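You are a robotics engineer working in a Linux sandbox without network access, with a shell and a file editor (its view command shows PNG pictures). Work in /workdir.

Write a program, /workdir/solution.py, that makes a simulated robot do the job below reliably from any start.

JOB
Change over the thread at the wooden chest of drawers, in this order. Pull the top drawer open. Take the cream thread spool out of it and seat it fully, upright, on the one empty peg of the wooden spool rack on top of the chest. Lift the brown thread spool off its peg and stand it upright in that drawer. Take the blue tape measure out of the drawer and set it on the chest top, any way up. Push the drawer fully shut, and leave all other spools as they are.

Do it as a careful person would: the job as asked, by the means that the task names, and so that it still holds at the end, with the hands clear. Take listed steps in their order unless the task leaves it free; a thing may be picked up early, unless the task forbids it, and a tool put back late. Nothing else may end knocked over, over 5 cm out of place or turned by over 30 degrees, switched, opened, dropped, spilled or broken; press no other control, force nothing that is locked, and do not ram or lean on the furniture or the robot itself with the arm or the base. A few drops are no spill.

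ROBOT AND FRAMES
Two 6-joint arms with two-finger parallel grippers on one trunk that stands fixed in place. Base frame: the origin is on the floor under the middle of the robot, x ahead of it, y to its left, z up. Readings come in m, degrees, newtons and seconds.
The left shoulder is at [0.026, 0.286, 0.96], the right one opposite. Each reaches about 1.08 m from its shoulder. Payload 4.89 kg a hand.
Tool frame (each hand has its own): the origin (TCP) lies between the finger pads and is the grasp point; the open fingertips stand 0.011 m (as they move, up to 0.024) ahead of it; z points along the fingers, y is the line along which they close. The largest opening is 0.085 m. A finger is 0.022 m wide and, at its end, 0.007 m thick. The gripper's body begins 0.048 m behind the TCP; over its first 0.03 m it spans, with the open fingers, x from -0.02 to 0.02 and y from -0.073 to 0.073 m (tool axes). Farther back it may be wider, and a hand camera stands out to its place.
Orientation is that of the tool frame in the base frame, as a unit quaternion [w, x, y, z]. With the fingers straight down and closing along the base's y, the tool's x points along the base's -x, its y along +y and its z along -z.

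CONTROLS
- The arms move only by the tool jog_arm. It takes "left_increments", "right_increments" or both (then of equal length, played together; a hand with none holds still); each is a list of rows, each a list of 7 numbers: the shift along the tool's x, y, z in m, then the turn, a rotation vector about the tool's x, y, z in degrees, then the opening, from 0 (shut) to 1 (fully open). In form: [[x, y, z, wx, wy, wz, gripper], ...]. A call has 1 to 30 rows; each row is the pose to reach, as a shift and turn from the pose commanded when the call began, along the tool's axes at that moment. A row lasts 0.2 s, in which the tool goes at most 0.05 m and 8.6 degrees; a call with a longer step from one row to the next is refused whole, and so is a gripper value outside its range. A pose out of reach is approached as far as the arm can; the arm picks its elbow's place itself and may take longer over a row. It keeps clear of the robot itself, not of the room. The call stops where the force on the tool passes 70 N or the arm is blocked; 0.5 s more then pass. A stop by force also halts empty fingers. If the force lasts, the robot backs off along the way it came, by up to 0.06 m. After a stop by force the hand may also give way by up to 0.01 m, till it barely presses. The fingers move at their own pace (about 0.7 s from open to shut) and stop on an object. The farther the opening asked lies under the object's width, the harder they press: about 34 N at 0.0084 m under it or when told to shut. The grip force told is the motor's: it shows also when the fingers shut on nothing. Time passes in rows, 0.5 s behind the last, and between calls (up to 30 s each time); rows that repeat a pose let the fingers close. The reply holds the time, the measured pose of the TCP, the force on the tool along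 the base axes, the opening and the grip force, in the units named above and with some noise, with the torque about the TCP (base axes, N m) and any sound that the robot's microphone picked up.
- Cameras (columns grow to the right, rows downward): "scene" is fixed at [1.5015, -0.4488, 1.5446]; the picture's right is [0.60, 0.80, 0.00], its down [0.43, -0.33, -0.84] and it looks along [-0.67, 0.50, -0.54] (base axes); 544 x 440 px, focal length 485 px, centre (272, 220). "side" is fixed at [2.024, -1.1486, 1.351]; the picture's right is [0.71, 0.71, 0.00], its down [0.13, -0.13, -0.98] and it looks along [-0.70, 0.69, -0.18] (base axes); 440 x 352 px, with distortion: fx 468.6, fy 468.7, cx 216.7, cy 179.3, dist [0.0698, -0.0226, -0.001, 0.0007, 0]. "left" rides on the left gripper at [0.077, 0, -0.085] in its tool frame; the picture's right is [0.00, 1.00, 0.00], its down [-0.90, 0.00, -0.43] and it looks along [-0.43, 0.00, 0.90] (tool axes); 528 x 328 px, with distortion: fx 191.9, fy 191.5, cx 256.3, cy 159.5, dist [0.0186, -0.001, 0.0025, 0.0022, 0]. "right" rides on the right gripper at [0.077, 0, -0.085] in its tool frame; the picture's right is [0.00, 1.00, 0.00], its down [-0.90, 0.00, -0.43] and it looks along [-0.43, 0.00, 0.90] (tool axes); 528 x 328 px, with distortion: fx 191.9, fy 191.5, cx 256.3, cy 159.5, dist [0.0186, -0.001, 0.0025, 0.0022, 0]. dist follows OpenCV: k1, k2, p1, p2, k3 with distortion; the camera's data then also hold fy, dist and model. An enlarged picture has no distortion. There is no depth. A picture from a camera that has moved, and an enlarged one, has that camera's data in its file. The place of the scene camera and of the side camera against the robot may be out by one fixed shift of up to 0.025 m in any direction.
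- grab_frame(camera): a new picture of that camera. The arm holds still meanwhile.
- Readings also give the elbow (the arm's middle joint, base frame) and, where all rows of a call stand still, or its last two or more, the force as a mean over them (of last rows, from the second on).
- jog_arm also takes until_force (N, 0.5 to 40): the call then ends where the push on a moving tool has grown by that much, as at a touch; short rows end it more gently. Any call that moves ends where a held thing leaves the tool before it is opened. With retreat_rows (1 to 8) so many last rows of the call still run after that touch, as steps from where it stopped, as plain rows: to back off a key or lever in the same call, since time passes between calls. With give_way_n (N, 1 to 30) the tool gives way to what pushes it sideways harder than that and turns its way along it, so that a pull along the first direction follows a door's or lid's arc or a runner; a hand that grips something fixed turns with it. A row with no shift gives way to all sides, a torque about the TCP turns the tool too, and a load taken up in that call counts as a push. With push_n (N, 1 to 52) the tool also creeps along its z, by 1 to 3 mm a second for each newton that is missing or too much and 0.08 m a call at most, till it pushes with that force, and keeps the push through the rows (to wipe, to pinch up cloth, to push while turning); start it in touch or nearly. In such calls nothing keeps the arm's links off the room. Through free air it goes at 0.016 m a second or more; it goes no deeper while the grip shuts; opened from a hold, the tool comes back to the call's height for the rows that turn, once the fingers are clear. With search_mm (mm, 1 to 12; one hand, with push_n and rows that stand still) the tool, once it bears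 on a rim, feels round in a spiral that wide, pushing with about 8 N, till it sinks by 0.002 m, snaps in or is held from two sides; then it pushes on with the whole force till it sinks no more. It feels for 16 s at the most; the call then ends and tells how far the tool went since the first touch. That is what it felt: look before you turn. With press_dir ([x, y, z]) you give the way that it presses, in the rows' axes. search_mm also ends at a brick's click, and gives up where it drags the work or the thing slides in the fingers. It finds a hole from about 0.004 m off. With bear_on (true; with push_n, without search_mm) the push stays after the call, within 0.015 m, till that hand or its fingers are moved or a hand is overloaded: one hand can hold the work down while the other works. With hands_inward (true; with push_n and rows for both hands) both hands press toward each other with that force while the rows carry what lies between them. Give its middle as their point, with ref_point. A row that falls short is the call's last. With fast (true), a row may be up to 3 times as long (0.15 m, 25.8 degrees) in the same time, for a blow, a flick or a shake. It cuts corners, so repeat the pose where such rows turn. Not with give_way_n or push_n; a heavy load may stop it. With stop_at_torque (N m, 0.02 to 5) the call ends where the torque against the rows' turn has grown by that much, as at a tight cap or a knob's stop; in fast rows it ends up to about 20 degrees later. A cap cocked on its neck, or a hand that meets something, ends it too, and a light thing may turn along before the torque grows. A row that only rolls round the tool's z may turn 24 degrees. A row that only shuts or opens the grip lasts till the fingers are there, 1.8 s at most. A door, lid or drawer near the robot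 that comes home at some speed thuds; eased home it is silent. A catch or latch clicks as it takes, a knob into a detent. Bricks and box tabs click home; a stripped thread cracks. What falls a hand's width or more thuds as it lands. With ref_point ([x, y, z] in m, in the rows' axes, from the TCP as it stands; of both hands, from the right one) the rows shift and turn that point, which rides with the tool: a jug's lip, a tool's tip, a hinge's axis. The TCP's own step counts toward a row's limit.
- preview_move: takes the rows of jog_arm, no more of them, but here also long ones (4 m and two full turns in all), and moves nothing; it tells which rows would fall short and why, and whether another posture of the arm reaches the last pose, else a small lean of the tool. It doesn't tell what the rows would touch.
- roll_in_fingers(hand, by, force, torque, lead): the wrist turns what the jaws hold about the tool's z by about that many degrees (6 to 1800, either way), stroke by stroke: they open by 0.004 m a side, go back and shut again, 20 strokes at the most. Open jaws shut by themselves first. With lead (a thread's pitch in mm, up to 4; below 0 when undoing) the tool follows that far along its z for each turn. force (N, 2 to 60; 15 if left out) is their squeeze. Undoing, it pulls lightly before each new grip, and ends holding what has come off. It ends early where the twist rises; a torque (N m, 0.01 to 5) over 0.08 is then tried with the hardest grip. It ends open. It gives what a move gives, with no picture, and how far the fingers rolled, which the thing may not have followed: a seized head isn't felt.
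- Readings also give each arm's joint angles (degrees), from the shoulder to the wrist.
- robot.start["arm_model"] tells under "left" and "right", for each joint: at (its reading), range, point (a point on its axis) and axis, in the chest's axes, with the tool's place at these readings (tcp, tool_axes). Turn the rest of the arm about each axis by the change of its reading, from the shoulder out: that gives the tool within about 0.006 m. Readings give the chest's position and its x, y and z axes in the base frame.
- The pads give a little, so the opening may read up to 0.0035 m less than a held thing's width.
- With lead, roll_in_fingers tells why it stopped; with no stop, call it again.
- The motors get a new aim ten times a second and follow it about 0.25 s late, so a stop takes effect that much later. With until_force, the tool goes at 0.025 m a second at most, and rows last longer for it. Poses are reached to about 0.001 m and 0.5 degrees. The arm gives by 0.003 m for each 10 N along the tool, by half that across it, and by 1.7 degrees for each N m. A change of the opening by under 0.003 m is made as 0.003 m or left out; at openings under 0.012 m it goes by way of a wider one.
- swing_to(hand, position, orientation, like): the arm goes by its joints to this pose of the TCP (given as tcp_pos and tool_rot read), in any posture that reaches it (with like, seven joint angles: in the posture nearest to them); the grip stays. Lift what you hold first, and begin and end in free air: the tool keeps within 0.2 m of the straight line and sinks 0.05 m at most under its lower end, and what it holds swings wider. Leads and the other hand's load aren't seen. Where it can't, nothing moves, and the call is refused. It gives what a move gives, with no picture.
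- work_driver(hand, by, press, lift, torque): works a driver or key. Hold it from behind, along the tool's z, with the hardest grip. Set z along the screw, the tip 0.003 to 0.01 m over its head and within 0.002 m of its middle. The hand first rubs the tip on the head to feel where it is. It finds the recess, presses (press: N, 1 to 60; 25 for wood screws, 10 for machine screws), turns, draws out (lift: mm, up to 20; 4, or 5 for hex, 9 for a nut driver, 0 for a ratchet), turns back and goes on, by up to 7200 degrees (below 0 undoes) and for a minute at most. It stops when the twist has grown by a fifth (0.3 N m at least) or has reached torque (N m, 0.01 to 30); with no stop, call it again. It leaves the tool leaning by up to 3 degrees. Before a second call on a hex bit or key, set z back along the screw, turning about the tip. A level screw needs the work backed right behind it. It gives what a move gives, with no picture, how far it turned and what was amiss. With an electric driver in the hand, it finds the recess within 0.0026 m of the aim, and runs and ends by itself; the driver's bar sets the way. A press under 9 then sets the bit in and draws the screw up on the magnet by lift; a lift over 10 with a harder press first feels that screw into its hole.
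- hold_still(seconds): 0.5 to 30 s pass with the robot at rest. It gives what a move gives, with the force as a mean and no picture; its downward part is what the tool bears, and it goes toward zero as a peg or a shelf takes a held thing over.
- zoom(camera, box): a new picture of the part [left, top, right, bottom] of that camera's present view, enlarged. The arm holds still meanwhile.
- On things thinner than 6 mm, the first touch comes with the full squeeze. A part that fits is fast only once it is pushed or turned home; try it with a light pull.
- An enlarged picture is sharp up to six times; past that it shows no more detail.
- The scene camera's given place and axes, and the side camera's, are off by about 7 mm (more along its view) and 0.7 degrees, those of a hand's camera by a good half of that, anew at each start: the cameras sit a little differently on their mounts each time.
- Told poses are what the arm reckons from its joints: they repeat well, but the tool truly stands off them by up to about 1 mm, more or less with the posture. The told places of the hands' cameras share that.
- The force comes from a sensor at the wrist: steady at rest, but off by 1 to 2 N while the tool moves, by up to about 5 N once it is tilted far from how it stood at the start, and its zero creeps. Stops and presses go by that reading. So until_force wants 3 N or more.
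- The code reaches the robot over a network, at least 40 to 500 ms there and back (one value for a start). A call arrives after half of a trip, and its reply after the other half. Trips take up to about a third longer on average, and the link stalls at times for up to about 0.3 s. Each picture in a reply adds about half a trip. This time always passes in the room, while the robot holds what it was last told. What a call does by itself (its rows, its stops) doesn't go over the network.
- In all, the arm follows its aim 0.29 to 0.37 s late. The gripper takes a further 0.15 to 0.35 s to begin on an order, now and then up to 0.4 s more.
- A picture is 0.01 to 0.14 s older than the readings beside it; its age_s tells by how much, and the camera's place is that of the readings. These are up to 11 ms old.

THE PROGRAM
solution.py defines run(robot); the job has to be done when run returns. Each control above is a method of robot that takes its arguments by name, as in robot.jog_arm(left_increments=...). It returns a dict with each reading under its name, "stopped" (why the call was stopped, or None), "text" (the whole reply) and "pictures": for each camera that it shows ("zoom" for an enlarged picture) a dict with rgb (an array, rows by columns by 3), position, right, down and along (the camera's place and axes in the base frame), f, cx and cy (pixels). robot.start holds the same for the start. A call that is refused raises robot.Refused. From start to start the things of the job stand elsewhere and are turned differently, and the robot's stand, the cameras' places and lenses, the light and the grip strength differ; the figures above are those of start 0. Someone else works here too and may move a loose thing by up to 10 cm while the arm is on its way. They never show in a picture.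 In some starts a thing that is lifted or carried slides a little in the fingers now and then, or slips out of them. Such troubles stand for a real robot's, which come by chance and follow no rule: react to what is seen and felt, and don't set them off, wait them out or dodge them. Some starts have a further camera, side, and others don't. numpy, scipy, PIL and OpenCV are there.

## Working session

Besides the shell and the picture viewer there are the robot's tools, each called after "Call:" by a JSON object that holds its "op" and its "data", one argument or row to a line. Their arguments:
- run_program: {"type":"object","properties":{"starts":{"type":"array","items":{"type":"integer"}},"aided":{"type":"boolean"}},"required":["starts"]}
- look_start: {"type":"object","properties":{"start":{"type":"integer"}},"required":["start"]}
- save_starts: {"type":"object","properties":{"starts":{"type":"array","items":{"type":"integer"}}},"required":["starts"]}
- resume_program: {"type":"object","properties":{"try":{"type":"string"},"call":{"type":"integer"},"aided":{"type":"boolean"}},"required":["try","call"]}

Start 0 reads:
clock: 0.0
left_tcp_pos: [0.4355, 0.187, 1.2659]
left_tool_rot: [0.0, 0.001, 1.0, 0.0]
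left_contact_force: [0.0, 0.0, 0.0]
left_ft_torque: [0.0, 0.0, 0.0]
left_finger_gap: 0.0853
left_finger_force: 0.1
left_joint angles: [14.2, -6.8, 0.0, 78.0, 71.3, 90.0, 14.1]
left_elbow: [0.0098, 0.425, 1.3821]
right_tcp_pos: [0.5119, -0.228, 1.197]
right_tool_rot: [0.0, 0.0, 1.0, 0.0]
right_contact_force: [0.0, 0.0, 0.0]
right_ft_torque: [0.0, 0.0, 0.0]
right_finger_gap: 0.0853
right_finger_force: 0.1
right_joint angles: [7.2, -2.1, 0.0, 84.2, 82.0, 90.0, 7.2]
right_elbow: [0.0431, -0.4148, 1.3851]
chest position: [0.0, 0.0001, 0.9602]
chest axes: [[1.0, -0.0002, 0.0], [0.0002, 1.0, 0.0], [0.0, 0.0, 1.0]]
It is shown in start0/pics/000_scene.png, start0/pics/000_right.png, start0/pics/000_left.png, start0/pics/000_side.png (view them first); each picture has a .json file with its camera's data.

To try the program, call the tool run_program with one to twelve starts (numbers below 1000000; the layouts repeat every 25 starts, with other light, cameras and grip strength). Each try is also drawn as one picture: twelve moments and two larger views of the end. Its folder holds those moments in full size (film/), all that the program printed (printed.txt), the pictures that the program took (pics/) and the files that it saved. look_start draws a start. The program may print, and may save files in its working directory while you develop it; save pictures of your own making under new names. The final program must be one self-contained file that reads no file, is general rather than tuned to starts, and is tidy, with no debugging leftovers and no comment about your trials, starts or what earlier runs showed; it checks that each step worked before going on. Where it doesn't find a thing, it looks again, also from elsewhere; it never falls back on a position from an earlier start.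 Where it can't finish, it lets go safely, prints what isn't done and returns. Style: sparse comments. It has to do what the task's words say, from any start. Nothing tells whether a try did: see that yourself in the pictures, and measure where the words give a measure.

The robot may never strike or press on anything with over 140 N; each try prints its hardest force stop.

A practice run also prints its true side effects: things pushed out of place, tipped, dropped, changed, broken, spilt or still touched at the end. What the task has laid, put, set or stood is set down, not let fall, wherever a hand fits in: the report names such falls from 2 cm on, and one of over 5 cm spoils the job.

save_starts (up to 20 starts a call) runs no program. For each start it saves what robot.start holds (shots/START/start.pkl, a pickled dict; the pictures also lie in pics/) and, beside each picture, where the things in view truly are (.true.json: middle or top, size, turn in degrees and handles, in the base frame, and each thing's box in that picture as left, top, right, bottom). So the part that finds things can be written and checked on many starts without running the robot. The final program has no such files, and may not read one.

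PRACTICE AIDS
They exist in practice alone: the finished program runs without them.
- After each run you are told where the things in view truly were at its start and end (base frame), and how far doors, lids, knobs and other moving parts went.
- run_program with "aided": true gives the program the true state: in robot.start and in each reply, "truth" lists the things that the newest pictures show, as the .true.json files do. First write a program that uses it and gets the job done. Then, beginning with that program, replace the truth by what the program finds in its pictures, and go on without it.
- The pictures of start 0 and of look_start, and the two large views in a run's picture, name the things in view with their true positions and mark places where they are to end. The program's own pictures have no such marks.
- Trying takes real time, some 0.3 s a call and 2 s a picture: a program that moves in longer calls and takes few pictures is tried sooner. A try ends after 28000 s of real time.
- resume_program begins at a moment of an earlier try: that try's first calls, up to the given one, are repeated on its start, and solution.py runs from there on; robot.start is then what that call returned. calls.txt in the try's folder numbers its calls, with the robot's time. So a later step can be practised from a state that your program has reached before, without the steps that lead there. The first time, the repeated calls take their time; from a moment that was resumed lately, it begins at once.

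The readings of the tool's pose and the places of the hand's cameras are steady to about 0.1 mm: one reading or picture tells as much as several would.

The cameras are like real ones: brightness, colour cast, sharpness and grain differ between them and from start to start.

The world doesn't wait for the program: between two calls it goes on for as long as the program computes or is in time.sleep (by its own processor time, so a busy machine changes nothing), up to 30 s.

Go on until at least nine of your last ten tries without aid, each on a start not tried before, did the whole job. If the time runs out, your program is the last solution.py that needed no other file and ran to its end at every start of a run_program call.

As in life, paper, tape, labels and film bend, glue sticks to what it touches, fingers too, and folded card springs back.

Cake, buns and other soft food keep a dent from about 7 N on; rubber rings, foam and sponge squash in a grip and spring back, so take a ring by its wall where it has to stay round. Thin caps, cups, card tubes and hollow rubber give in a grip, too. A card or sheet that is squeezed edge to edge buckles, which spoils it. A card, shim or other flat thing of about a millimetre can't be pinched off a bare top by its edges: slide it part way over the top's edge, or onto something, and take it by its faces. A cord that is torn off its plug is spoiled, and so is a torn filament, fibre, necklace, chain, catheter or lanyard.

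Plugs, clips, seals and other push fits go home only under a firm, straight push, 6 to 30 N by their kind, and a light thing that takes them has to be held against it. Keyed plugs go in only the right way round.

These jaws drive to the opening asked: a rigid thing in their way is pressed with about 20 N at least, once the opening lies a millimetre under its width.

```bash
cd /workdir; ls -laR . | head -50; cat start0/pics/*.json; nproc; free -g; python3 -V
```

```text
.:
total 16
drwxr-xr-x  4 agent agent 4096 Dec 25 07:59 .
drwxr-xr-x 22 root  root  4096 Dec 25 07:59 ..
drwxr-xr-x  2 agent agent 4096 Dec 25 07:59 pics
drwxr-xr-x  3 agent agent 4096 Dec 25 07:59 start0

./pics:
total 8
drwxr-xr-x 2 agent agent 4096 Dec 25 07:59 .
drwxr-xr-x 4 agent agent 4096 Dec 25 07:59 ..

./start0:
total 12
drwxr-xr-x 3 agent agent 4096 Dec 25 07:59 .
drwxr-xr-x 4 agent agent 4096 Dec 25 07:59 ..
drwxr-xr-x 2 agent agent 4096 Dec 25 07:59 pics

./start0/pics:
total 1012
drwxr-xr-x 2 agent agent   4096 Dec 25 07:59 .
drwxr-xr-x 3 agent agent   4096 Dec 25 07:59 ..
-rw-r--r-- 1 agent agent    274 Jan  1  1970 000_left.json
-rw-r--r-- 1 agent agent 217658 Jan  1  1970 000_left.png
-rw-r--r-- 1 agent agent    271 Jan  1  1970 000_right.json
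-rw-r--r-- 1 agent agent 225054 Jan  1  1970 000_right.png
-rw-r--r-- 1 agent agent    197 Jan  1  1970 000_scene.json
-rw-r--r-- 1 agent agent 333326 Jan  1  1970 000_scene.png
-rw-r--r-- 1 agent agent    273 Jan  1  1970 000_side.json
-rw-r--r-- 1 agent agent 227519 Jan  1  1970 000_side.png
{"position": [0.3582, 0.1867, 1.3511], "right": [0.0013, 1.0, -0.0012], "down": [0.9029, -0.0007, 0.4298], "along": [0.4298, -0.0017, -0.9029], "f": 191.9, "cx": 256.3, "cy": 159.5, "fy": 191.5, "dist": [0.0186, -0.001, 0.0025, 0.0022, 0], "model": "radial", "age_s": 0.071}{"position": [0.4352, -0.2276, 1.2816], "right": [0.0, 1.0, -0.0002], "down": [0.9028, 0.0001, 0.4299], "along": [0.4299, -0.0002, -0.9028], "f": 191.9, "cx": 256.3, "cy": 159.5, "fy": 191.5, "dist": [0.0186, -0.001, 0.0025, 0.0022, 0], "model": "radial", "age_s": 0.087}{"position": [1.5015, -0.4488, 1.5446], "right": [0.5989, 0.8008, 0.0], "down": [0.4346, -0.3251, -0.8399], "along": [-0.6726, 0.503, -0.5427], "f": 484.8, "cx": 272.0, "cy": 220.0, "age_s": 0.086}{"position": [2.024, -1.1486, 1.351], "right": [0.7065, 0.7077, 0.0], "down": [0.1284, -0.1282, -0.9834], "along": [-0.696, 0.6948, -0.1814], "f": 468.6, "cx": 216.7, "cy": 179.3, "fy": 468.7, "dist": [0.0698, -0.0226, -0.001, 0.0007, 0], "model": "radial", "age_s": 0.074}2
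               total        used        free      shared  buff/cache   available
Mem:               3           0           3           0           0           3
Swap:              0           0           0
Python 3.13.15
```

View /workdir/start0/pics/000_scene.png

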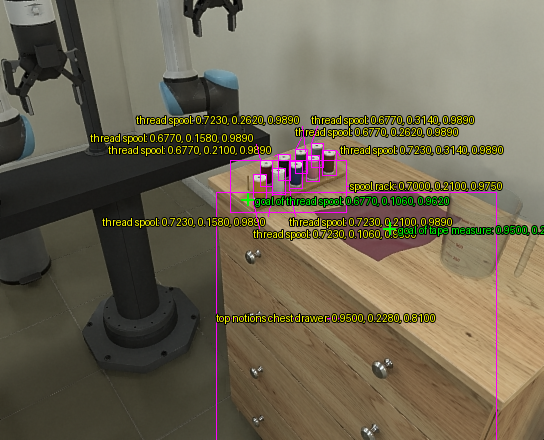

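View /workdir/start0/pics/000_right.png

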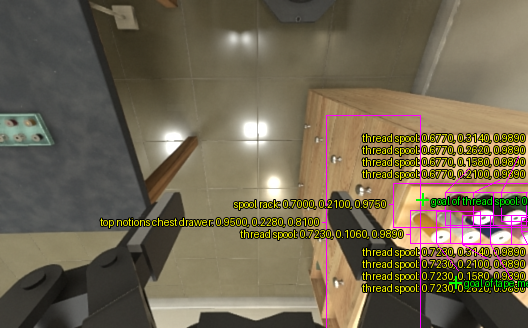

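View /workdir/start0/pics/000_left.png

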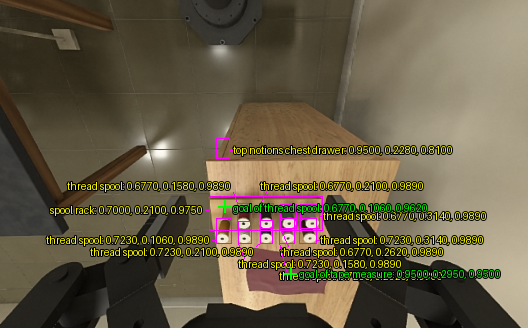

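View /workdir/start0/pics/000_side.png

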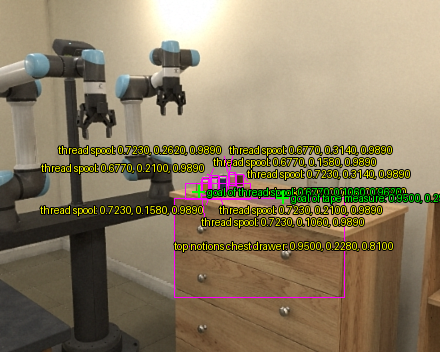

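Call:
{"op": "save_starts", "data": {
  "starts": [0,1,2,3,4,5,6,7,8,9,10,11,12,13,14,15,16,17,18,19]
}}

```text
shots/0: start.pkl, pics/000_scene.true.json, pics/000_right.true.json, pics/000_left.true.json, pics/000_side.true.json
shots/1: start.pkl, pics/000_scene.true.json, pics/000_right.true.json, pics/000_left.true.json, pics/000_side.true.json
shots/2: start.pkl, pics/000_scene.true.json, pics/000_right.true.json, pics/000_left.true.json, pics/000_side.true.json
shots/3: start.pkl, pics/000_scene.true.json, pics/000_right.true.json, pics/000_left.true.json, pics/000_side.true.json
shots/4: start.pkl, pics/000_scene.true.json, pics/000_right.true.json, pics/000_left.true.json, pics/000_side.true.json
shots/5: start.pkl, pics/000_scene.true.json, pics/000_right.true.json, pics/000_left.true.json, pics/000_side.true.json
shots/6: start.pkl, pics/000_scene.true.json, pics/000_right.true.json, pics/000_left.true.json, pics/000_side.true.json
shots/7: start.pkl, pics/000_scene.true.json, pics/000_right.true.json, pics/000_left.true.json, pics/000_side.true.json
shots/8: start.pkl, pics/000_scene.true.json, pics/000_right.true.json, pics/000_left.true.json, pics/000_side.true.json
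shots/9: start.pkl, pics/000_scene.true.json, pics/000_right.true.json, pics/000_left.true.json, pics/000_side.true.json
shots/10: start.pkl, pics/000_scene.true.json, pics/000_right.true.json, pics/000_left.true.json, pics/000_side.true.json
shots/11: start.pkl, pics/000_scene.true.json, pics/000_right.true.json, pics/000_left.true.json, pics/000_side.true.json
shots/12: start.pkl, pics/000_scene.true.json, pics/000_right.true.json, pics/000_left.true.json, pics/000_side.true.json
shots/13: start.pkl, pics/000_scene.true.json, pics/000_right.true.json, pics/000_left.true.json, pics/000_side.true.json
shots/14: start.pkl, pics/000_scene.true.json, pics/000_right.true.json, pics/000_left.true.json, pics/000_side.true.json
shots/15: start.pkl, pics/000_scene.true.json, pics/000_right.true.json, pics/000_left.true.json, pics/000_side.true.json
shots/16: start.pkl, pics/000_scene.true.json, pics/000_right.true.json, pics/000_left.true.json, pics/000_side.true.json
shots/17: start.pkl, pics/000_scene.true.json, pics/000_right.true.json, pics/000_left.true.json, pics/000_side.true.json
shots/18: start.pkl, pics/000_scene.true.json, pics/000_right.true.json, pics/000_left.true.json, pics/000_side.true.json
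shots/19: start.pkl, pics/000_scene.true.json, pics/000_right.true.json, pics/000_left.true.json, pics/000_side.true.json
```

Call:
{"op": "save_starts", "data": {
  "starts": [20,21,22,23,24]
}}

```text
shots/20: start.pkl, pics/000_scene.true.json, pics/000_right.true.json, pics/000_left.true.json, pics/000_side.true.json
shots/21: start.pkl, pics/000_scene.true.json, pics/000_right.true.json, pics/000_left.true.json, pics/000_side.true.json
shots/22: start.pkl, pics/000_scene.true.json, pics/000_right.true.json, pics/000_left.true.json, pics/000_side.true.json
shots/23: start.pkl, pics/000_scene.true.json, pics/000_right.true.json, pics/000_left.true.json, pics/000_side.true.json
shots/24: start.pkl, pics/000_scene.true.json, pics/000_right.true.json, pics/000_left.true.json, pics/000_side.true.json
```

```bash
cd /workdir; ls shots/0/pics; for c in scene left; do python3 -m json.tool --compact shots/0/pics/000_$c.true.json; echo; done; python3 -c "
import pickle
s=pickle.load(open('shots/0/start.pkl','rb'))
for k,v in s.items():
    if k=='pictures':
        for c,p in v.items(): print(c,{a:(b.shape if hasattr(b,'shape') and a=='rgb' else b) for a,b in p.items()})
    else: print(k,':',v)
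"; pip list 2>/dev/null
```

```text
000_left.json
000_left.png
000_left.true.json
000_right.json
000_right.png
000_right.true.json
000_scene.json
000_scene.png
000_scene.true.json
000_side.json
000_side.png
000_side.true.json
{"time_s":0.0,"things":[{"name":"top notions chest drawer","centre":[0.95,0.228,0.81],"handles":[[0.749,0.058,0.831],[1.151,0.058,0.831]],"moves":"slides","axis":[0.0,-1.0,0.0],"now":0.0,"shut_open":[0.0,0.343],"box":[216,192,496,440]},{"name":"free peg","top":[0.677,0.106,0.962],"size":[0.032,0.032],"yaw":0.0},{"name":"thread spool","centre":[0.723,0.314,0.989],"size":[0.029,0.029,0.054],"yaw":0.0,"tilt":0,"foot_top_z":[0.962,1.016],"box":[322,150,336,175]},{"name":"notions chest top","top":[0.95,0.295,0.95],"size":[0.788,0.438],"yaw":0.0},{"name":"thread spool","centre":[0.677,0.21,0.989],"size":[0.029,0.029,0.054],"yaw":0.0,"tilt":0,"foot_top_z":[0.962,1.016],"box":[278,154,290,180]},{"name":"thread spool","centre":[0.677,0.158,0.989],"size":[0.029,0.029,0.054],"yaw":0.0,"tilt":0,"foot_top_z":[0.962,1.016],"box":[260,160,272,186]},{"name":"thread spool","centre":[0.677,0.262,0.989],"size":[0.029,0.029,0.054],"yaw":0.0,"tilt":0,"foot_top_z":[0.962,1.016],"box":[295,149,307,173]},{"name":"thread spool","centre":[0.677,0.314,0.989],"size":[0.029,0.029,0.054],"yaw":0.0,"tilt":0,"foot_top_z":[0.962,1.016],"box":[311,143,323,167]},{"name":"thread spool","centre":[0.723,0.21,0.989],"size":[0.029,0.029,0.054],"yaw":0.0,"tilt":0,"foot_top_z":[0.962,1.016],"box":[289,161,302,188]},{"name":"thread spool","centre":[0.723,0.158,0.989],"size":[0.029,0.029,0.054],"yaw":0.0,"tilt":0,"foot_top_z":[0.962,1.016],"box":[272,168,285,194]},{"name":"thread spool","centre":[0.723,0.262,0.989],"size":[0.029,0.029,0.054],"yaw":0.0,"tilt":0,"foot_top_z":[0.962,1.016],"box":[306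,155,319,181]},{"name":"thread spool","centre":[0.723,0.106,0.989],"size":[0.029,0.029,0.054],"yaw":0.0,"tilt":0,"foot_top_z":[0.962,1.016],"box":[253,174,266,202]},{"name":"spool rack","centre":[0.7,0.21,0.975],"size":[0.1,0.28,0.05],"yaw":0.0,"tilt":0,"foot_top_z":[0.95,1.0],"box":[230,160,346,212]}]}

{"time_s":0.0,"things":[{"name":"top notions chest drawer","centre":[0.95,0.228,0.81],"handles":[[0.749,0.058,0.831],[1.151,0.058,0.831]],"moves":"slides","axis":[0.0,-1.0,0.0],"now":0.0,"shut_open":[0.0,0.343],"box":[216,138,229,158]},{"name":"free peg","top":[0.677,0.106,0.962],"size":[0.032,0.032],"yaw":0.0},{"name":"thread spool","centre":[0.723,0.314,0.989],"size":[0.029,0.029,0.054],"yaw":0.0,"tilt":0,"foot_top_z":[0.962,1.016],"box":[299,218,316,243]},{"name":"notions chest top","top":[0.95,0.295,0.95],"size":[0.788,0.438],"yaw":0.0},{"name":"thread spool","centre":[0.677,0.21,0.989],"size":[0.029,0.029,0.054],"yaw":0.0,"tilt":0,"foot_top_z":[0.962,1.016],"box":[260,203,273,228]},{"name":"thread spool","centre":[0.677,0.158,0.989],"size":[0.029,0.029,0.054],"yaw":0.0,"tilt":0,"foot_top_z":[0.962,1.016],"box":[237,203,251,229]},{"name":"thread spool","centre":[0.677,0.262,0.989],"size":[0.029,0.029,0.054],"yaw":0.0,"tilt":0,"foot_top_z":[0.962,1.016],"box":[280,204,296,228]},{"name":"thread spool","centre":[0.677,0.314,0.989],"size":[0.029,0.029,0.054],"yaw":0.0,"tilt":0,"foot_top_z":[0.962,1.016],"box":[300,204,319,228]},{"name":"thread spool","centre":[0.723,0.21,0.989],"size":[0.029,0.029,0.054],"yaw":0.0,"tilt":0,"foot_top_z":[0.962,1.016],"box":[260,220,272,243]},{"name":"thread spool","centre":[0.723,0.158,0.989],"size":[0.029,0.029,0.054],"yaw":0.0,"tilt":0,"foot_top_z":[0.962,1.016],"box":[238,221,251,243]},{"name":"thread spool","centre":[0.723,0.262,0.989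],"size":[0.029,0.029,0.054],"yaw":0.0,"tilt":0,"foot_top_z":[0.962,1.016],"box":[279,218,294,243]},{"name":"thread spool","centre":[0.723,0.106,0.989],"size":[0.029,0.029,0.054],"yaw":0.0,"tilt":0,"foot_top_z":[0.962,1.016],"box":[216,218,231,243]},{"name":"spool rack","centre":[0.7,0.21,0.975],"size":[0.1,0.28,0.05],"yaw":0.0,"tilt":0,"foot_top_z":[0.95,1.0],"box":[209,196,322,230]}]}

stopped : None
text : clock: 0.0
left_tcp_pos: [0.4355, 0.187, 1.2659]
left_tool_rot: [0.0, 0.001, 1.0, 0.0]
left_contact_force: [0.0, 0.0, 0.0]
left_ft_torque: [0.0, 0.0, 0.0]
left_finger_gap: 0.0853
left_finger_force: 0.1
left_joint angles: [14.2, -6.8, 0.0, 78.0, 71.3, 90.0, 14.1]
left_elbow: [0.0098, 0.425, 1.3821]
right_tcp_pos: [0.5119, -0.228, 1.197]
right_tool_rot: [0.0, 0.0, 1.0, 0.0]
right_contact_force: [0.0, 0.0, 0.0]
right_ft_torque: [0.0, 0.0, 0.0]
right_finger_gap: 0.0853
right_finger_force: 0.1
right_joint angles: [7.2, -2.1, 0.0, 84.2, 82.0, 90.0, 7.2]
right_elbow: [0.0431, -0.4148, 1.3851]
chest position: [0.0, 0.0001, 0.9602]
chest axes: [[1.0, -0.0002, 0.0], [0.0002, 1.0, 0.0], [0.0, 0.0, 1.0]]
clock : 0.0
left_tcp_pos : [0.4355, 0.187, 1.2659]
left_tool_rot : [0.0, 0.001, 1.0, 0.0]
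left_contact_force : [0.0, 0.0, 0.0]
left_ft_torque : [0.0, 0.0, 0.0]
left_finger_gap : 0.0853
left_finger_force : 0.1
left_joint angles : [14.2, -6.8, 0.0, 78.0, 71.3, 90.0, 14.1]
left_elbow : [0.0098, 0.425, 1.3821]
right_tcp_pos : [0.5119, -0.228, 1.197]
right_tool_rot : [0.0, 0.0, 1.0, 0.0]
right_contact_force : [0.0, 0.0, 0.0]
right_ft_torque : [0.0, 0.0, 0.0]
right_finger_gap : 0.0853
right_finger_force : 0.1
right_joint angles : [7.2, -2.1, 0.0, 84.2, 82.0, 90.0, 7.2]
right_elbow : [0.0431, -0.4148, 1.3851]
chest position : [0.0, 0.0001, 0.9602]
chest axes : [[1.0, -0.0002, 0.0], [0.0002, 1.0, 0.0], [0.0, 0.0, 1.0]]
scene {'position': array([ 1.5015, -0.4488,  1.5446]), 'right': array([0.5989, 0.8008, 0.    ]), 'down': array([ 0.4346, -0.3251, -0.8399]), 'along': array([-0.6726,  0.503 , -0.5427]), 'f': 484.8, 'cx': 272.0, 'cy': 220.0, 'age_s': 0.086, 'rgb': (440, 544, 3)}
right {'position': array([ 0.4352, -0.2276,  1.2816]), 'right': array([ 0.e+00,  1.e+00, -2.e-04]), 'down': array([9.028e-01, 1.000e-04, 4.299e-01]), 'along': array([ 4.299e-01, -2.000e-04, -9.028e-01]), 'f': 191.9, 'cx': 256.3, 'cy': 159.5, 'fy': 191.5, 'dist': array([ 0.0186, -0.001 ,  0.0025,  0.0022,  0.    ]), 'model': 'radial', 'age_s': 0.087, 'rgb': (328, 528, 3)}
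left {'position': array([0.3582, 0.1867, 1.3511]), 'right': array([ 0.0013,  1.    , -0.0012]), 'down': array([ 9.029e-01, -7.000e-04,  4.298e-01]), 'along': array([ 0.4298, -0.0017, -0.9029]), 'f': 191.9, 'cx': 256.3, 'cy': 159.5, 'fy': 191.5, 'dist': array([ 0.0186, -0.001 ,  0.0025,  0.0022,  0.    ]), 'model': 'radial', 'age_s': 0.071, 'rgb': (328, 528, 3)}
side {'position': array([ 2.024 , -1.1486,  1.351 ]), 'right': array([0.7065, 0.7077, 0.    ]), 'down': array([ 0.1284, -0.1282, -0.9834]), 'along': array([-0.696 ,  0.6948, -0.1814]), 'f': 468.6, 'cx': 216.7, 'cy': 179.3, 'fy': 468.7, 'dist': array([ 0.0698, -0.0226, -0.001 ,  0.0007,  0.    ]), 'model': 'radial', 'age_s': 0.074, 'rgb': (352, 440, 3)}
arm_model : {'left': {'at': [14.16, -6.78, 0.0, 78.04, 71.28, 89.97, 14.07], 'range': [[-170.0, 170.0], [-95.0, 112.0], [0.0, 0.0], [2.0, 164.0], [-66.0, 273.0], [-170.0, 170.0], [-175.0, 175.0]], 'point': [[0.06, 0.42, 0.0], [0.0262, 0.2862, 0.0], [0.0262, 0.2862, 0.0], [0.0096, 0.4255, 0.422], [0.3696, 0.3347, 0.548], [0.3385, 0.2115, 0.548], [0.4355, 0.187, 0.448]], 'axis': [[0.0, 0.0, -1.0], [0.2447, 0.9696, 0.0], [0.0, 0.0, 0.0], [0.2447, 0.9696, 0.0], [-0.2447, -0.9696, 0.0], [0.9696, -0.2447, 0.0003], [-0.0002, 0.0006, 1.0]], 'slides': [False, False, False, False, False, False, False], 'tcp': [0.4355, 0.1869, 0.3059], 'tool_axes': [[-1.0, 0.0016, -0.0002], [0.0016, 1.0, -0.0006], [0.0002, -0.0006, -1.0]]}, 'right': {'at': [7.18, -2.12, 0.0, 84.15, 82.03, 89.98, 7.18], 'range': [[-170.0, 170.0], [-95.0, 112.0], [0.0, 0.0], [2.0, 164.0], [-66.0, 273.0], [-170.0, 170.0], [-175.0, 175.0]], 'point': [[0.06, -0.42, 0.0], [0.0428, -0.2831, 0.0], [0.0428, -0.2831, 0.0], [0.0436, -0.415, 0.4247], [0.4287, -0.3665, 0.479], [0.4129, -0.2405, 0.479], [0.5121, -0.228, 0.379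]], 'axis': [[0.0, 0.0, 1.0], [-0.125, 0.9922, 0.0], [0.0, 0.0, 0.0], [-0.125, 0.9922, 0.0], [0.125, -0.9922, 0.0], [-0.9922, -0.125, 0.0001], [-0.0001, 0.0003, -1.0]], 'slides': [False, False, False, False, False, False, False], 'tcp': [0.5121, -0.2279, 0.237], 'tool_axes': [[-1.0, 0.0001, 0.0001], [0.0001, 1.0, 0.0003], [-0.0001, 0.0003, -1.0]]}}
```

```bash
cd /workdir; cat > summ.py <<'E'
import json,pickle,glob,numpy as np
for s in range(25):
    th={}
    allt=[]
    for f in sorted(glob.glob(f'shots/{s}/pics/*.true.json')):
        for t in json.load(open(f))['things']:
            k=(t['name'],tuple(t.get('centre',t.get('top'))))
            th[k]=t
    st=pickle.load(open(f'shots/{s}/start.pkl','rb'))
    print('==',s,list(st['pictures']),'L',st['left_tcp_pos'],'R',st['right_tcp_pos'],'chest',st['chest position'], 'scene',st['pictures']['scene']['position'])
    n=0
    for k,t in th.items():
        if t['name']=='thread spool': n+=1; sz=t['size']; continue
        t={a:b for a,b in t.items() if a!='box'}
        print('  ',t)
    print('   spools',n,sz)
E
python3 summ.py; python3 -c "import cv2,scipy,numpy,PIL;print(cv2.__version__,scipy.__version__,numpy.__version__)"; python3 -c "import sklearn" ; python3 -c "import torch"; python3 -c "import matplotlib"; which gcc g++ cc
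```

```text
== 0 ['scene', 'right', 'left', 'side'] L [0.4355, 0.187, 1.2659] R [0.5119, -0.228, 1.197] chest [0.0, 0.0001, 0.9602] scene [ 1.5015 -0.4488  1.5446]
   {'name': 'top notions chest drawer', 'centre': [0.95, 0.228, 0.81], 'handles': [[0.749, 0.058, 0.831], [1.151, 0.058, 0.831]], 'moves': 'slides', 'axis': [0.0, -1.0, 0.0], 'now': 0.0, 'shut_open': [0.0, 0.343]}
   {'name': 'free peg', 'top': [0.677, 0.106, 0.962], 'size': [0.032, 0.032], 'yaw': 0.0}
   {'name': 'notions chest top', 'top': [0.95, 0.295, 0.95], 'size': [0.788, 0.438], 'yaw': 0.0}
   {'name': 'spool rack', 'centre': [0.7, 0.21, 0.975], 'size': [0.1, 0.28, 0.05], 'yaw': 0.0, 'tilt': 0, 'foot_top_z': [0.95, 1.0]}
   spools 9 [0.029, 0.029, 0.054]
== 1 ['scene', 'right', 'left', 'side'] L [0.4373, 0.3509, 1.2606] R [0.4729, -0.0372, 1.1722] chest [0.0002, -0.0001, 0.9601] scene [0.5995 0.8431 1.7865]
   {'name': 'top notions chest drawer', 'centre': [0.797, 0.051, 0.81], 'handles': [[0.82, 0.313, 0.831], [0.535, 0.029, 0.831]], 'moves': 'slides', 'axis': [-0.71, 0.71, 0.0], 'now': 0.0, 'shut_open': [0.0, 0.343]}
   {'name': 'free peg', 'top': [0.904, 0.33, 0.962], 'size': [0.032, 0.032], 'yaw': -135.0}
   {'name': 'notions chest top', 'top': [0.845, 0.004, 0.95], 'size': [0.788, 0.438], 'yaw': -135.0}
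   {'name': 'measuring jug', 'centre': [0.704, -0.138, 1.022], 'size': [0.173, 0.12, 0.145], 'yaw': -135.0, 'tilt': 0, 'foot_top_z': [0.95, 1.095], 'handles': [[0.647, -0.195, 1.03]]}
   {'name': 'fabric offcut', 'centre': [0.847, 0.012, 0.951], 'corners': [[0.864, -0.145, 0.955], [1.019, -0.011, 0.95], [0.847, 0.175, 0.952], [0.692, 0.04, 0.951]], 'top_z': 0.955, 'own_corners': [[1.019, -0.011, 0.95], [0.847, 0.175, 0.952], [0.692, 0.04, 0.951], [0.864, -0.145, 0.955]], 'lies_open': 1.0}
   spools 1 [0.029, 0.029, 0.054]
== 2 ['scene', 'right', 'left', 'side'] L [0.4252, 0.4195, 1.2495] R [0.3873, -0.0241, 1.2038] chest [-0.0001, 0.0001, 0.9601] scene [0.842  1.1248 1.9927]
   {'name': 'top notions chest drawer', 'centre': [0.797, 0.051, 0.81], 'handles': [[0.82, 0.313, 0.831], [0.535, 0.029, 0.831]], 'moves': 'slides', 'axis': [-0.71, 0.71, 0.0], 'now': 0.0, 'shut_open': [0.0, 0.343]}
   {'name': 'free peg', 'top': [0.904, 0.33, 0.962], 'size': [0.032, 0.032], 'yaw': -135.0}
   {'name': 'notions chest top', 'top': [0.845, 0.004, 0.95], 'size': [0.788, 0.438], 'yaw': -135.0}
   {'name': 'measuring jug', 'centre': [0.704, -0.138, 1.022], 'size': [0.173, 0.12, 0.145], 'yaw': -135.0, 'tilt': 0, 'foot_top_z': [0.95, 1.095], 'handles': [[0.647, -0.195, 1.03]]}
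   spools 1 [0.029, 0.029, 0.054]
== 3 ['scene', 'right', 'left', 'side'] L [0.4822, 0.3996, 1.2426] R [0.388, -0.0222, 1.2142] chest [-0.0001, 0.0, 0.9601] scene [1.0043 0.7561 1.7987]
   {'name': 'top notions chest drawer', 'centre': [0.797, 0.051, 0.81], 'handles': [[0.82, 0.313, 0.831], [0.535, 0.029, 0.831]], 'moves': 'slides', 'axis': [-0.71, 0.71, 0.0], 'now': 0.0, 'shut_open': [0.0, 0.343]}
   {'name': 'free peg', 'top': [0.904, 0.33, 0.962], 'size': [0.032, 0.032], 'yaw': -135.0}
   {'name': 'notions chest top', 'top': [0.845, 0.004, 0.95], 'size': [0.788, 0.438], 'yaw': -135.0}
   {'name': 'measuring jug', 'centre': [0.704, -0.138, 1.022], 'size': [0.173, 0.12, 0.145], 'yaw': -135.0, 'tilt': 0, 'foot_top_z': [0.95, 1.095], 'handles': [[0.647, -0.195, 1.03]]}
   spools 1 [0.029, 0.029, 0.054]
== 4 ['scene', 'right', 'left', 'side'] L [0.4464, 0.415, 1.1985] R [0.4726, -0.0405, 1.1719] chest [0.0001, 0.0, 0.96] scene [0.7113 1.0868 2.0412]
   {'name': 'top notions chest drawer', 'centre': [0.797, 0.051, 0.81], 'handles': [[0.82, 0.313, 0.831], [0.535, 0.029, 0.831]], 'moves': 'slides', 'axis': [-0.71, 0.71, 0.0], 'now': -0.0, 'shut_open': [0.0, 0.343]}
   {'name': 'free peg', 'top': [0.904, 0.33, 0.962], 'size': [0.032, 0.032], 'yaw': -135.0}
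   {'name': 'notions chest top', 'top': [0.845, 0.004, 0.95], 'size': [0.788, 0.438], 'yaw': -135.0}
   {'name': 'measuring jug', 'centre': [0.704, -0.138, 1.022], 'size': [0.173, 0.12, 0.145], 'yaw': -135.0, 'tilt': 0, 'foot_top_z': [0.95, 1.095], 'handles': [[0.647, -0.195, 1.03]]}
   {'name': 'fabric offcut', 'centre': [0.847, 0.012, 0.951], 'corners': [[0.864, -0.145, 0.955], [1.019, -0.011, 0.95], [0.847, 0.175, 0.952], [0.692, 0.04, 0.951]], 'top_z': 0.955, 'own_corners': [[1.019, -0.011, 0.95], [0.847, 0.175, 0.952], [0.692, 0.04, 0.951], [0.864, -0.145, 0.955]], 'lies_open': 1.0}
   spools 1 [0.029, 0.029, 0.054]
== 5 ['scene', 'right', 'left', 'side'] L [0.4882, 0.2762, 1.2139] R [0.5184, -0.2142, 1.2048] chest [0.0001, -0.0001, 0.9599] scene [ 0.9905 -0.4994  1.7931]
   {'name': 'top notions chest drawer', 'centre': [1.0, 0.228, 0.81], 'handles': [[0.799, 0.058, 0.831], [1.201, 0.058, 0.831]], 'moves': 'slides', 'axis': [0.0, -1.0, 0.0], 'now': 0.0, 'shut_open': [0.0, 0.343]}
   {'name': 'free peg', 'top': [0.727, 0.106, 0.962], 'size': [0.032, 0.032], 'yaw': 0.0}
   {'name': 'notions chest top', 'top': [1.0, 0.295, 0.95], 'size': [0.788, 0.438], 'yaw': 0.0}
   {'name': 'spool rack', 'centre': [0.75, 0.21, 0.975], 'size': [0.1, 0.28, 0.05], 'yaw': 0.0, 'tilt': 0, 'foot_top_z': [0.95, 1.0]}
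   spools 9 [0.029, 0.029, 0.054]
== 6 ['scene', 'right', 'left', 'side'] L [0.3939, 0.3985, 1.2685] R [0.388, 0.0062, 1.2198] chest [0.0001, -0.0001, 0.96] scene [-0.0985  1.0046  1.7733]
   {'name': 'top notions chest drawer', 'centre': [0.797, 0.051, 0.81], 'handles': [[0.82, 0.313, 0.831], [0.535, 0.029, 0.831]], 'moves': 'slides', 'axis': [-0.71, 0.71, 0.0], 'now': 0.0, 'shut_open': [0.0, 0.343]}
   {'name': 'free peg', 'top': [0.904, 0.33, 0.962], 'size': [0.032, 0.032], 'yaw': -135.0}
   {'name': 'notions chest top', 'top': [0.845, 0.004, 0.95], 'size': [0.788, 0.438], 'yaw': -135.0}
   {'name': 'measuring jug', 'centre': [0.704, -0.138, 1.022], 'size': [0.173, 0.12, 0.145], 'yaw': -135.0, 'tilt': 0, 'foot_top_z': [0.95, 1.095], 'handles': [[0.647, -0.195, 1.03]]}
   spools 1 [0.029, 0.029, 0.054]
== 7 ['scene', 'right', 'left', 'side'] L [0.4079, 0.4568, 1.2124] R [0.3873, 0.0208, 1.2543] chest [-0.0001, -0.0001, 0.9602] scene [0.5451 1.0235 1.5583]
   {'name': 'top notions chest drawer', 'centre': [0.797, 0.051, 0.81], 'handles': [[0.82, 0.313, 0.831], [0.535, 0.029, 0.831]], 'moves': 'slides', 'axis': [-0.71, 0.71, 0.0], 'now': 0.0, 'shut_open': [0.0, 0.343]}
   {'name': 'free peg', 'top': [0.904, 0.33, 0.962], 'size': [0.032, 0.032], 'yaw': -135.0}
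   {'name': 'notions chest top', 'top': [0.845, 0.004, 0.95], 'size': [0.788, 0.438], 'yaw': -135.0}
   {'name': 'measuring jug', 'centre': [0.704, -0.138, 1.022], 'size': [0.173, 0.12, 0.145], 'yaw': -135.0, 'tilt': 0, 'foot_top_z': [0.95, 1.095], 'handles': [[0.647, -0.195, 1.03]]}
   spools 1 [0.029, 0.029, 0.054]
== 8 ['scene', 'right', 'left', 'side'] L [0.5094, 0.2339, 1.2001] R [0.4579, -0.1232, 1.2086] chest [-0.0001, -0.0, 0.9601] scene [ 1.5881 -0.3275  1.5885]
   {'name': 'top notions chest drawer', 'centre': [1.0, 0.228, 0.81], 'handles': [[0.799, 0.058, 0.831], [1.201, 0.058, 0.831]], 'moves': 'slides', 'axis': [0.0, -1.0, 0.0], 'now': 0.0, 'shut_open': [0.0, 0.343]}
   {'name': 'free peg', 'top': [0.727, 0.106, 0.962], 'size': [0.032, 0.032], 'yaw': 0.0}
   {'name': 'notions chest top', 'top': [1.0, 0.295, 0.95], 'size': [0.788, 0.438], 'yaw': 0.0}
   {'name': 'spool rack', 'centre': [0.75, 0.21, 0.975], 'size': [0.1, 0.28, 0.05], 'yaw': 0.0, 'tilt': 0, 'foot_top_z': [0.95, 1.0]}
   spools 9 [0.029, 0.029, 0.054]
== 9 ['scene', 'right', 'left', 'side'] L [0.4448, 0.341, 1.2333] R [0.3874, -0.0098, 1.2428] chest [-0.0002, 0.0001, 0.96] scene [0.8578 0.7902 1.8211]
   {'name': 'top notions chest drawer', 'centre': [0.797, 0.051, 0.81], 'handles': [[0.82, 0.313, 0.831], [0.535, 0.029, 0.831]], 'moves': 'slides', 'axis': [-0.71, 0.71, 0.0], 'now': 0.0, 'shut_open': [0.0, 0.343]}
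   {'name': 'free peg', 'top': [0.904, 0.33, 0.962], 'size': [0.032, 0.032], 'yaw': -135.0}
   {'name': 'notions chest top', 'top': [0.845, 0.004, 0.95], 'size': [0.788, 0.438], 'yaw': -135.0}
   {'name': 'measuring jug', 'centre': [0.704, -0.138, 1.022], 'size': [0.173, 0.12, 0.145], 'yaw': -135.0, 'tilt': 0, 'foot_top_z': [0.95, 1.095], 'handles': [[0.647, -0.195, 1.03]]}
   spools 1 [0.029, 0.029, 0.054]
== 10 ['scene', 'right', 'left', 'side'] L [0.4421, 0.3443, 1.2566] R [0.3842, -0.0548, 1.2143] chest [-0.0, -0.0001, 0.9601] scene [0.2985 0.9007 1.6182]
   {'name': 'top notions chest drawer', 'centre': [0.797, 0.051, 0.81], 'handles': [[0.82, 0.313, 0.831], [0.535, 0.029, 0.831]], 'moves': 'slides', 'axis': [-0.71, 0.71, 0.0], 'now': 0.0, 'shut_open': [0.0, 0.343]}
   {'name': 'free peg', 'top': [0.904, 0.33, 0.962], 'size': [0.032, 0.032], 'yaw': -135.0}
   {'name': 'notions chest top', 'top': [0.845, 0.004, 0.95], 'size': [0.788, 0.438], 'yaw': -135.0}
   {'name': 'measuring jug', 'centre': [0.704, -0.138, 1.022], 'size': [0.173, 0.12, 0.145], 'yaw': -135.0, 'tilt': 0, 'foot_top_z': [0.95, 1.095], 'handles': [[0.647, -0.195, 1.03]]}
   spools 1 [0.029, 0.029, 0.054]
== 11 ['scene', 'right', 'left', 'side'] L [0.4434, 0.1674, 1.2328] R [0.4242, -0.2106, 1.2566] chest [-0.0, 0.0, 0.96] scene [ 0.981  -0.5143  1.8606]
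   {'name': 'top notions chest drawer', 'centre': [1.0, 0.228, 0.81], 'handles': [[0.799, 0.058, 0.831], [1.201, 0.058, 0.831]], 'moves': 'slides', 'axis': [0.0, -1.0, 0.0], 'now': 0.0, 'shut_open': [0.0, 0.343]}
   {'name': 'free peg', 'top': [0.727, 0.106, 0.962], 'size': [0.032, 0.032], 'yaw': 0.0}
   {'name': 'notions chest top', 'top': [1.0, 0.295, 0.95], 'size': [0.788, 0.438], 'yaw': 0.0}
   {'name': 'spool rack', 'centre': [0.75, 0.21, 0.975], 'size': [0.1, 0.28, 0.05], 'yaw': 0.0, 'tilt': 0, 'foot_top_z': [0.95, 1.0]}
   spools 9 [0.029, 0.029, 0.054]
== 12 ['scene', 'right', 'left', 'side'] L [0.4113, 0.3804, 1.2968] R [0.4743, 0.002, 1.1714] chest [0.0, 0.0, 0.96] scene [0.2847 0.9319 1.5716]
   {'name': 'top notions chest drawer', 'centre': [0.797, 0.051, 0.81], 'handles': [[0.82, 0.313, 0.831], [0.535, 0.029, 0.831]], 'moves': 'slides', 'axis': [-0.71, 0.71, 0.0], 'now': 0.0, 'shut_open': [0.0, 0.343]}
   {'name': 'free peg', 'top': [0.904, 0.33, 0.962], 'size': [0.032, 0.032], 'yaw': -135.0}
   {'name': 'notions chest top', 'top': [0.845, 0.004, 0.95], 'size': [0.788, 0.438], 'yaw': -135.0}
   {'name': 'measuring jug', 'centre': [0.704, -0.138, 1.022], 'size': [0.173, 0.12, 0.145], 'yaw': -135.0, 'tilt': 0, 'foot_top_z': [0.95, 1.095], 'handles': [[0.647, -0.195, 1.03]]}
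   {'name': 'fabric offcut', 'centre': [0.847, 0.012, 0.951], 'corners': [[0.864, -0.145, 0.955], [1.019, -0.011, 0.95], [0.847, 0.175, 0.952], [0.692, 0.04, 0.951]], 'top_z': 0.955, 'own_corners': [[1.019, -0.011, 0.95], [0.847, 0.175, 0.952], [0.692, 0.04, 0.951], [0.864, -0.145, 0.955]], 'lies_open': 1.0}
   spools 1 [0.029, 0.029, 0.054]
== 13 ['scene', 'right', 'left', 'side'] L [0.3619, 0.1388, 1.2757] R [0.4496, -0.1511, 1.2279] chest [0.0001, -0.0002, 0.9602] scene [ 1.6251 -0.6917  1.7992]
   {'name': 'top notions chest drawer', 'centre': [1.0, 0.228, 0.81], 'handles': [[0.799, 0.058, 0.831], [1.201, 0.058, 0.831]], 'moves': 'slides', 'axis': [0.0, -1.0, 0.0], 'now': 0.0, 'shut_open': [0.0, 0.343]}
   {'name': 'free peg', 'top': [0.727, 0.106, 0.962], 'size': [0.032, 0.032], 'yaw': 0.0}
   {'name': 'notions chest top', 'top': [1.0, 0.295, 0.95], 'size': [0.788, 0.438], 'yaw': 0.0}
   spools 1 [0.029, 0.029, 0.054]
== 14 ['scene', 'right', 'left', 'side'] L [0.3669, 0.3004, 1.2989] R [0.3889, -0.0046, 1.2696] chest [0.0, -0.0001, 0.96] scene [0.3187 0.9368 1.5815]
   {'name': 'top notions chest drawer', 'centre': [0.797, 0.051, 0.81], 'handles': [[0.82, 0.313, 0.831], [0.535, 0.029, 0.831]], 'moves': 'slides', 'axis': [-0.71, 0.71, 0.0], 'now': 0.0, 'shut_open': [0.0, 0.343]}
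   {'name': 'free peg', 'top': [0.904, 0.33, 0.962], 'size': [0.032, 0.032], 'yaw': -135.0}
   {'name': 'notions chest top', 'top': [0.845, 0.004, 0.95], 'size': [0.788, 0.438], 'yaw': -135.0}
   {'name': 'measuring jug', 'centre': [0.704, -0.138, 1.022], 'size': [0.173, 0.12, 0.145], 'yaw': -135.0, 'tilt': 0, 'foot_top_z': [0.95, 1.095], 'handles': [[0.647, -0.195, 1.03]]}
   spools 1 [0.029, 0.029, 0.054]
== 15 ['scene', 'right', 'left', 'side'] L [0.4115, 0.3808, 1.2598] R [0.3832, -0.0611, 1.2361] chest [-0.0, 0.0001, 0.96] scene [0.473  1.0306 1.5335]
   {'name': 'top notions chest drawer', 'centre': [0.797, 0.051, 0.81], 'handles': [[0.82, 0.313, 0.831], [0.535, 0.029, 0.831]], 'moves': 'slides', 'axis': [-0.71, 0.71, 0.0], 'now': 0.0, 'shut_open': [0.0, 0.343]}
   {'name': 'free peg', 'top': [0.904, 0.33, 0.962], 'size': [0.032, 0.032], 'yaw': -135.0}
   {'name': 'notions chest top', 'top': [0.845, 0.004, 0.95], 'size': [0.788, 0.438], 'yaw': -135.0}
   {'name': 'measuring jug', 'centre': [0.704, -0.138, 1.022], 'size': [0.173, 0.12, 0.145], 'yaw': -135.0, 'tilt': 0, 'foot_top_z': [0.95, 1.095], 'handles': [[0.647, -0.195, 1.03]]}
   spools 1 [0.029, 0.029, 0.054]
== 16 ['scene', 'right', 'left', 'side'] L [0.4083, 0.3843, 1.2762] R [0.4692, -0.0666, 1.1723] chest [0.0001, 0.0002, 0.9598] scene [0.7592 0.8493 1.7817]
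   {'name': 'top notions chest drawer', 'centre': [0.797, 0.051, 0.81], 'handles': [[0.82, 0.313, 0.831], [0.535, 0.029, 0.831]], 'moves': 'slides', 'axis': [-0.71, 0.71, 0.0], 'now': -0.0, 'shut_open': [0.0, 0.343]}
   {'name': 'free peg', 'top': [0.904, 0.33, 0.962], 'size': [0.032, 0.032], 'yaw': -135.0}
   {'name': 'notions chest top', 'top': [0.845, 0.004, 0.95], 'size': [0.788, 0.438], 'yaw': -135.0}
   {'name': 'measuring jug', 'centre': [0.704, -0.138, 1.022], 'size': [0.173, 0.12, 0.145], 'yaw': -135.0, 'tilt': 0, 'foot_top_z': [0.95, 1.095], 'handles': [[0.647, -0.195, 1.03]]}
   {'name': 'fabric offcut', 'centre': [0.847, 0.012, 0.951], 'corners': [[0.864, -0.145, 0.955], [1.019, -0.011, 0.95], [0.847, 0.175, 0.952], [0.692, 0.04, 0.951]], 'top_z': 0.955, 'own_corners': [[1.019, -0.011, 0.95], [0.847, 0.175, 0.952], [0.692, 0.04, 0.951], [0.864, -0.145, 0.955]], 'lies_open': 1.0}
   spools 1 [0.029, 0.029, 0.054]
== 17 ['scene', 'right', 'left', 'side'] L [0.4783, 0.5431, 1.1962] R [0.3878, -0.0084, 1.201] chest [-0.0001, -0.0, 0.9601] scene [0.8769 0.9559 1.6423]
   {'name': 'top notions chest drawer', 'centre': [0.797, 0.051, 0.81], 'handles': [[0.82, 0.313, 0.831], [0.535, 0.029, 0.831]], 'moves': 'slides', 'axis': [-0.71, 0.71, 0.0], 'now': 0.0, 'shut_open': [0.0, 0.343]}
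   {'name': 'free peg', 'top': [0.904, 0.33, 0.962], 'size': [0.032, 0.032], 'yaw': -135.0}
   {'name': 'notions chest top', 'top': [0.845, 0.004, 0.95], 'size': [0.788, 0.438], 'yaw': -135.0}
   {'name': 'measuring jug', 'centre': [0.704, -0.138, 1.022], 'size': [0.173, 0.12, 0.145], 'yaw': -135.0, 'tilt': 0, 'foot_top_z': [0.95, 1.095], 'handles': [[0.647, -0.195, 1.03]]}
   spools 1 [0.029, 0.029, 0.054]
== 18 ['scene', 'right', 'left', 'side'] L [0.3447, 0.1781, 1.291] R [0.3672, -0.1256, 1.2947] chest [0.0, -0.0, 0.9601] scene [ 1.5618 -0.4621  1.9912]
   {'name': 'top notions chest drawer', 'centre': [0.9, 0.228, 0.81], 'handles': [[0.699, 0.058, 0.831], [1.101, 0.058, 0.831]], 'moves': 'slides', 'axis': [0.0, -1.0, 0.0], 'now': 0.0, 'shut_open': [0.0, 0.343]}
   {'name': 'free peg', 'top': [0.627, 0.106, 0.962], 'size': [0.032, 0.032], 'yaw': 0.0}
   {'name': 'notions chest top', 'top': [0.9, 0.295, 0.95], 'size': [0.788, 0.438], 'yaw': 0.0}
   spools 7 [0.029, 0.029, 0.054]
== 19 ['scene', 'right', 'left', 'side'] L [0.4125, 0.2344, 1.283] R [0.4515, -0.1449, 1.2018] chest [0.0001, -0.0001, 0.9602] scene [ 1.3081 -0.9344  1.6876]
   {'name': 'top notions chest drawer', 'centre': [0.9, 0.228, 0.81], 'handles': [[0.699, 0.058, 0.831], [1.101, 0.058, 0.831]], 'moves': 'slides', 'axis': [0.0, -1.0, 0.0], 'now': 0.0, 'shut_open': [0.0, 0.343]}
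   {'name': 'free peg', 'top': [0.627, 0.106, 0.962], 'size': [0.032, 0.032], 'yaw': 0.0}
   {'name': 'notions chest top', 'top': [0.9, 0.295, 0.95], 'size': [0.788, 0.438], 'yaw': 0.0}
   {'name': 'spool rack', 'centre': [0.65, 0.21, 0.975], 'size': [0.1, 0.28, 0.05], 'yaw': 0.0, 'tilt': 0, 'foot_top_z': [0.95, 1.0]}
   spools 9 [0.029, 0.029, 0.054]
== 20 ['scene', 'right', 'left', 'side'] L [0.4366, 0.3514, 1.2126] R [0.3875, 0.0184, 1.2746] chest [-0.0001, 0.0, 0.9601] scene [0.8027 0.7783 1.8356]
   {'name': 'top notions chest drawer', 'centre': [0.797, 0.051, 0.81], 'handles': [[0.82, 0.313, 0.831], [0.535, 0.029, 0.831]], 'moves': 'slides', 'axis': [-0.71, 0.71, 0.0], 'now': 0.0, 'shut_open': [0.0, 0.343]}
   {'name': 'free peg', 'top': [0.904, 0.33, 0.962], 'size': [0.032, 0.032], 'yaw': -135.0}
   {'name': 'notions chest top', 'top': [0.845, 0.004, 0.95], 'size': [0.788, 0.438], 'yaw': -135.0}
   {'name': 'measuring jug', 'centre': [0.704, -0.138, 1.022], 'size': [0.173, 0.12, 0.145], 'yaw': -135.0, 'tilt': 0, 'foot_top_z': [0.95, 1.095], 'handles': [[0.647, -0.195, 1.03]]}
   spools 1 [0.029, 0.029, 0.054]
== 21 ['scene', 'right', 'left', 'side'] L [0.41, 0.2398, 1.2765] R [0.3557, -0.1543, 1.2786] chest [0.0001, 0.0001, 0.9599] scene [ 1.4811 -0.413   1.5933]
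   {'name': 'top notions chest drawer', 'centre': [0.9, 0.228, 0.81], 'handles': [[0.699, 0.058, 0.831], [1.101, 0.058, 0.831]], 'moves': 'slides', 'axis': [0.0, -1.0, 0.0], 'now': 0.0, 'shut_open': [0.0, 0.343]}
   {'name': 'free peg', 'top': [0.627, 0.106, 0.962], 'size': [0.032, 0.032], 'yaw': 0.0}
   {'name': 'notions chest top', 'top': [0.9, 0.295, 0.95], 'size': [0.788, 0.438], 'yaw': 0.0}
   {'name': 'spool rack', 'centre': [0.65, 0.21, 0.975], 'size': [0.1, 0.28, 0.05], 'yaw': 0.0, 'tilt': 0, 'foot_top_z': [0.95, 1.0]}
   spools 9 [0.029, 0.029, 0.054]
== 22 ['scene', 'right', 'left', 'side'] L [0.4552, 0.4974, 1.1996] R [0.3872, 0.024, 1.2701] chest [-0.0001, 0.0001, 0.9601] scene [0.4855 1.0343 1.5162]
   {'name': 'top notions chest drawer', 'centre': [0.797, 0.051, 0.81], 'handles': [[0.82, 0.313, 0.831], [0.535, 0.029, 0.831]], 'moves': 'slides', 'axis': [-0.71, 0.71, 0.0], 'now': 0.0, 'shut_open': [0.0, 0.343]}
   {'name': 'free peg', 'top': [0.904, 0.33, 0.962], 'size': [0.032, 0.032], 'yaw': -135.0}
   {'name': 'notions chest top', 'top': [0.845, 0.004, 0.95], 'size': [0.788, 0.438], 'yaw': -135.0}
   {'name': 'measuring jug', 'centre': [0.704, -0.138, 1.022], 'size': [0.173, 0.12, 0.145], 'yaw': -135.0, 'tilt': 0, 'foot_top_z': [0.95, 1.095], 'handles': [[0.647, -0.195, 1.03]]}
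   spools 1 [0.029, 0.029, 0.054]
== 23 ['scene', 'right', 'left', 'side'] L [0.3451, 0.1774, 1.2993] R [0.371, -0.113, 1.2757] chest [-0.0001, -0.0001, 0.9601] scene [ 1.022  -0.5352  1.7358]
   {'name': 'top notions chest drawer', 'centre': [0.9, 0.228, 0.81], 'handles': [[0.699, 0.058, 0.831], [1.101, 0.058, 0.831]], 'moves': 'slides', 'axis': [0.0, -1.0, 0.0], 'now': 0.0, 'shut_open': [0.0, 0.343]}
   {'name': 'free peg', 'top': [0.627, 0.106, 0.962], 'size': [0.032, 0.032], 'yaw': 0.0}
   {'name': 'notions chest top', 'top': [0.9, 0.295, 0.95], 'size': [0.788, 0.438], 'yaw': 0.0}
   spools 5 [0.029, 0.029, 0.054]
== 24 ['scene', 'right', 'left', 'side'] L [0.3877, -0.0089, 1.2253] R [0.169, -0.8085, 1.2789] chest [0.0001, -0.0, 0.9598] scene [ 0.9635 -0.2704  1.9225]
   {'name': 'top notions chest drawer', 'centre': [0.4, -0.828, 0.81], 'handles': [[0.601, -0.658, 0.831], [0.199, -0.658, 0.831]], 'moves': 'slides', 'axis': [0.0, 1.0, 0.0], 'now': 0.0, 'shut_open': [0.0, 0.343]}
   {'name': 'free peg', 'top': [0.673, -0.706, 0.962], 'size': [0.032, 0.032], 'yaw': -180.0}
   {'name': 'notions chest top', 'top': [0.4, -0.895, 0.95], 'size': [0.788, 0.438], 'yaw': -180.0}
   {'name': 'measuring jug', 'centre': [0.2, -0.895, 1.022], 'size': [0.173, 0.12, 0.145], 'yaw': -180.0, 'tilt': 0, 'foot_top_z': [0.95, 1.095], 'handles': [[0.12, -0.895, 1.03]]}
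   {'name': 'fabric offcut', 'centre': [0.407, -0.891, 0.951], 'corners': [[0.309, -1.013, 0.955], [0.514, -1.028, 0.95], [0.523, -0.775, 0.952], [0.318, -0.761, 0.951]], 'top_z': 0.955, 'own_corners': [[0.514, -1.028, 0.95], [0.523, -0.775, 0.952], [0.318, -0.761, 0.951], [0.309, -1.013, 0.955]], 'lies_open': 1.0}
   spools 1 [0.029, 0.029, 0.054]
4.12.0 1.16.1 2.3.5Traceback (most recent call last):
  File "<string>", line 1, in <module>
    import sklearn
ModuleNotFoundError: No module named 'sklearn'
Traceback (most recent call last):
  File "<string>", line 1, in <module>
    import torch
ModuleNotFoundError: No module named 'torch'
Traceback (most recent call last):
  File "<string>", line 1, in <module>
    import matplotlib
ModuleNotFoundError: No module named 'matplotlib'
which: no gcc in (/usr/local/sbin:/usr/local/bin:/usr/sbin:/usr/bin:/sbin:/bin)
which: no g++ in (/usr/local/sbin:/usr/local/bin:/usr/sbin:/usr/bin:/sbin:/bin)
which: no cc in (/usr/local/sbin:/usr/local/bin:/usr/sbin:/usr/bin:/sbin:/bin)
```

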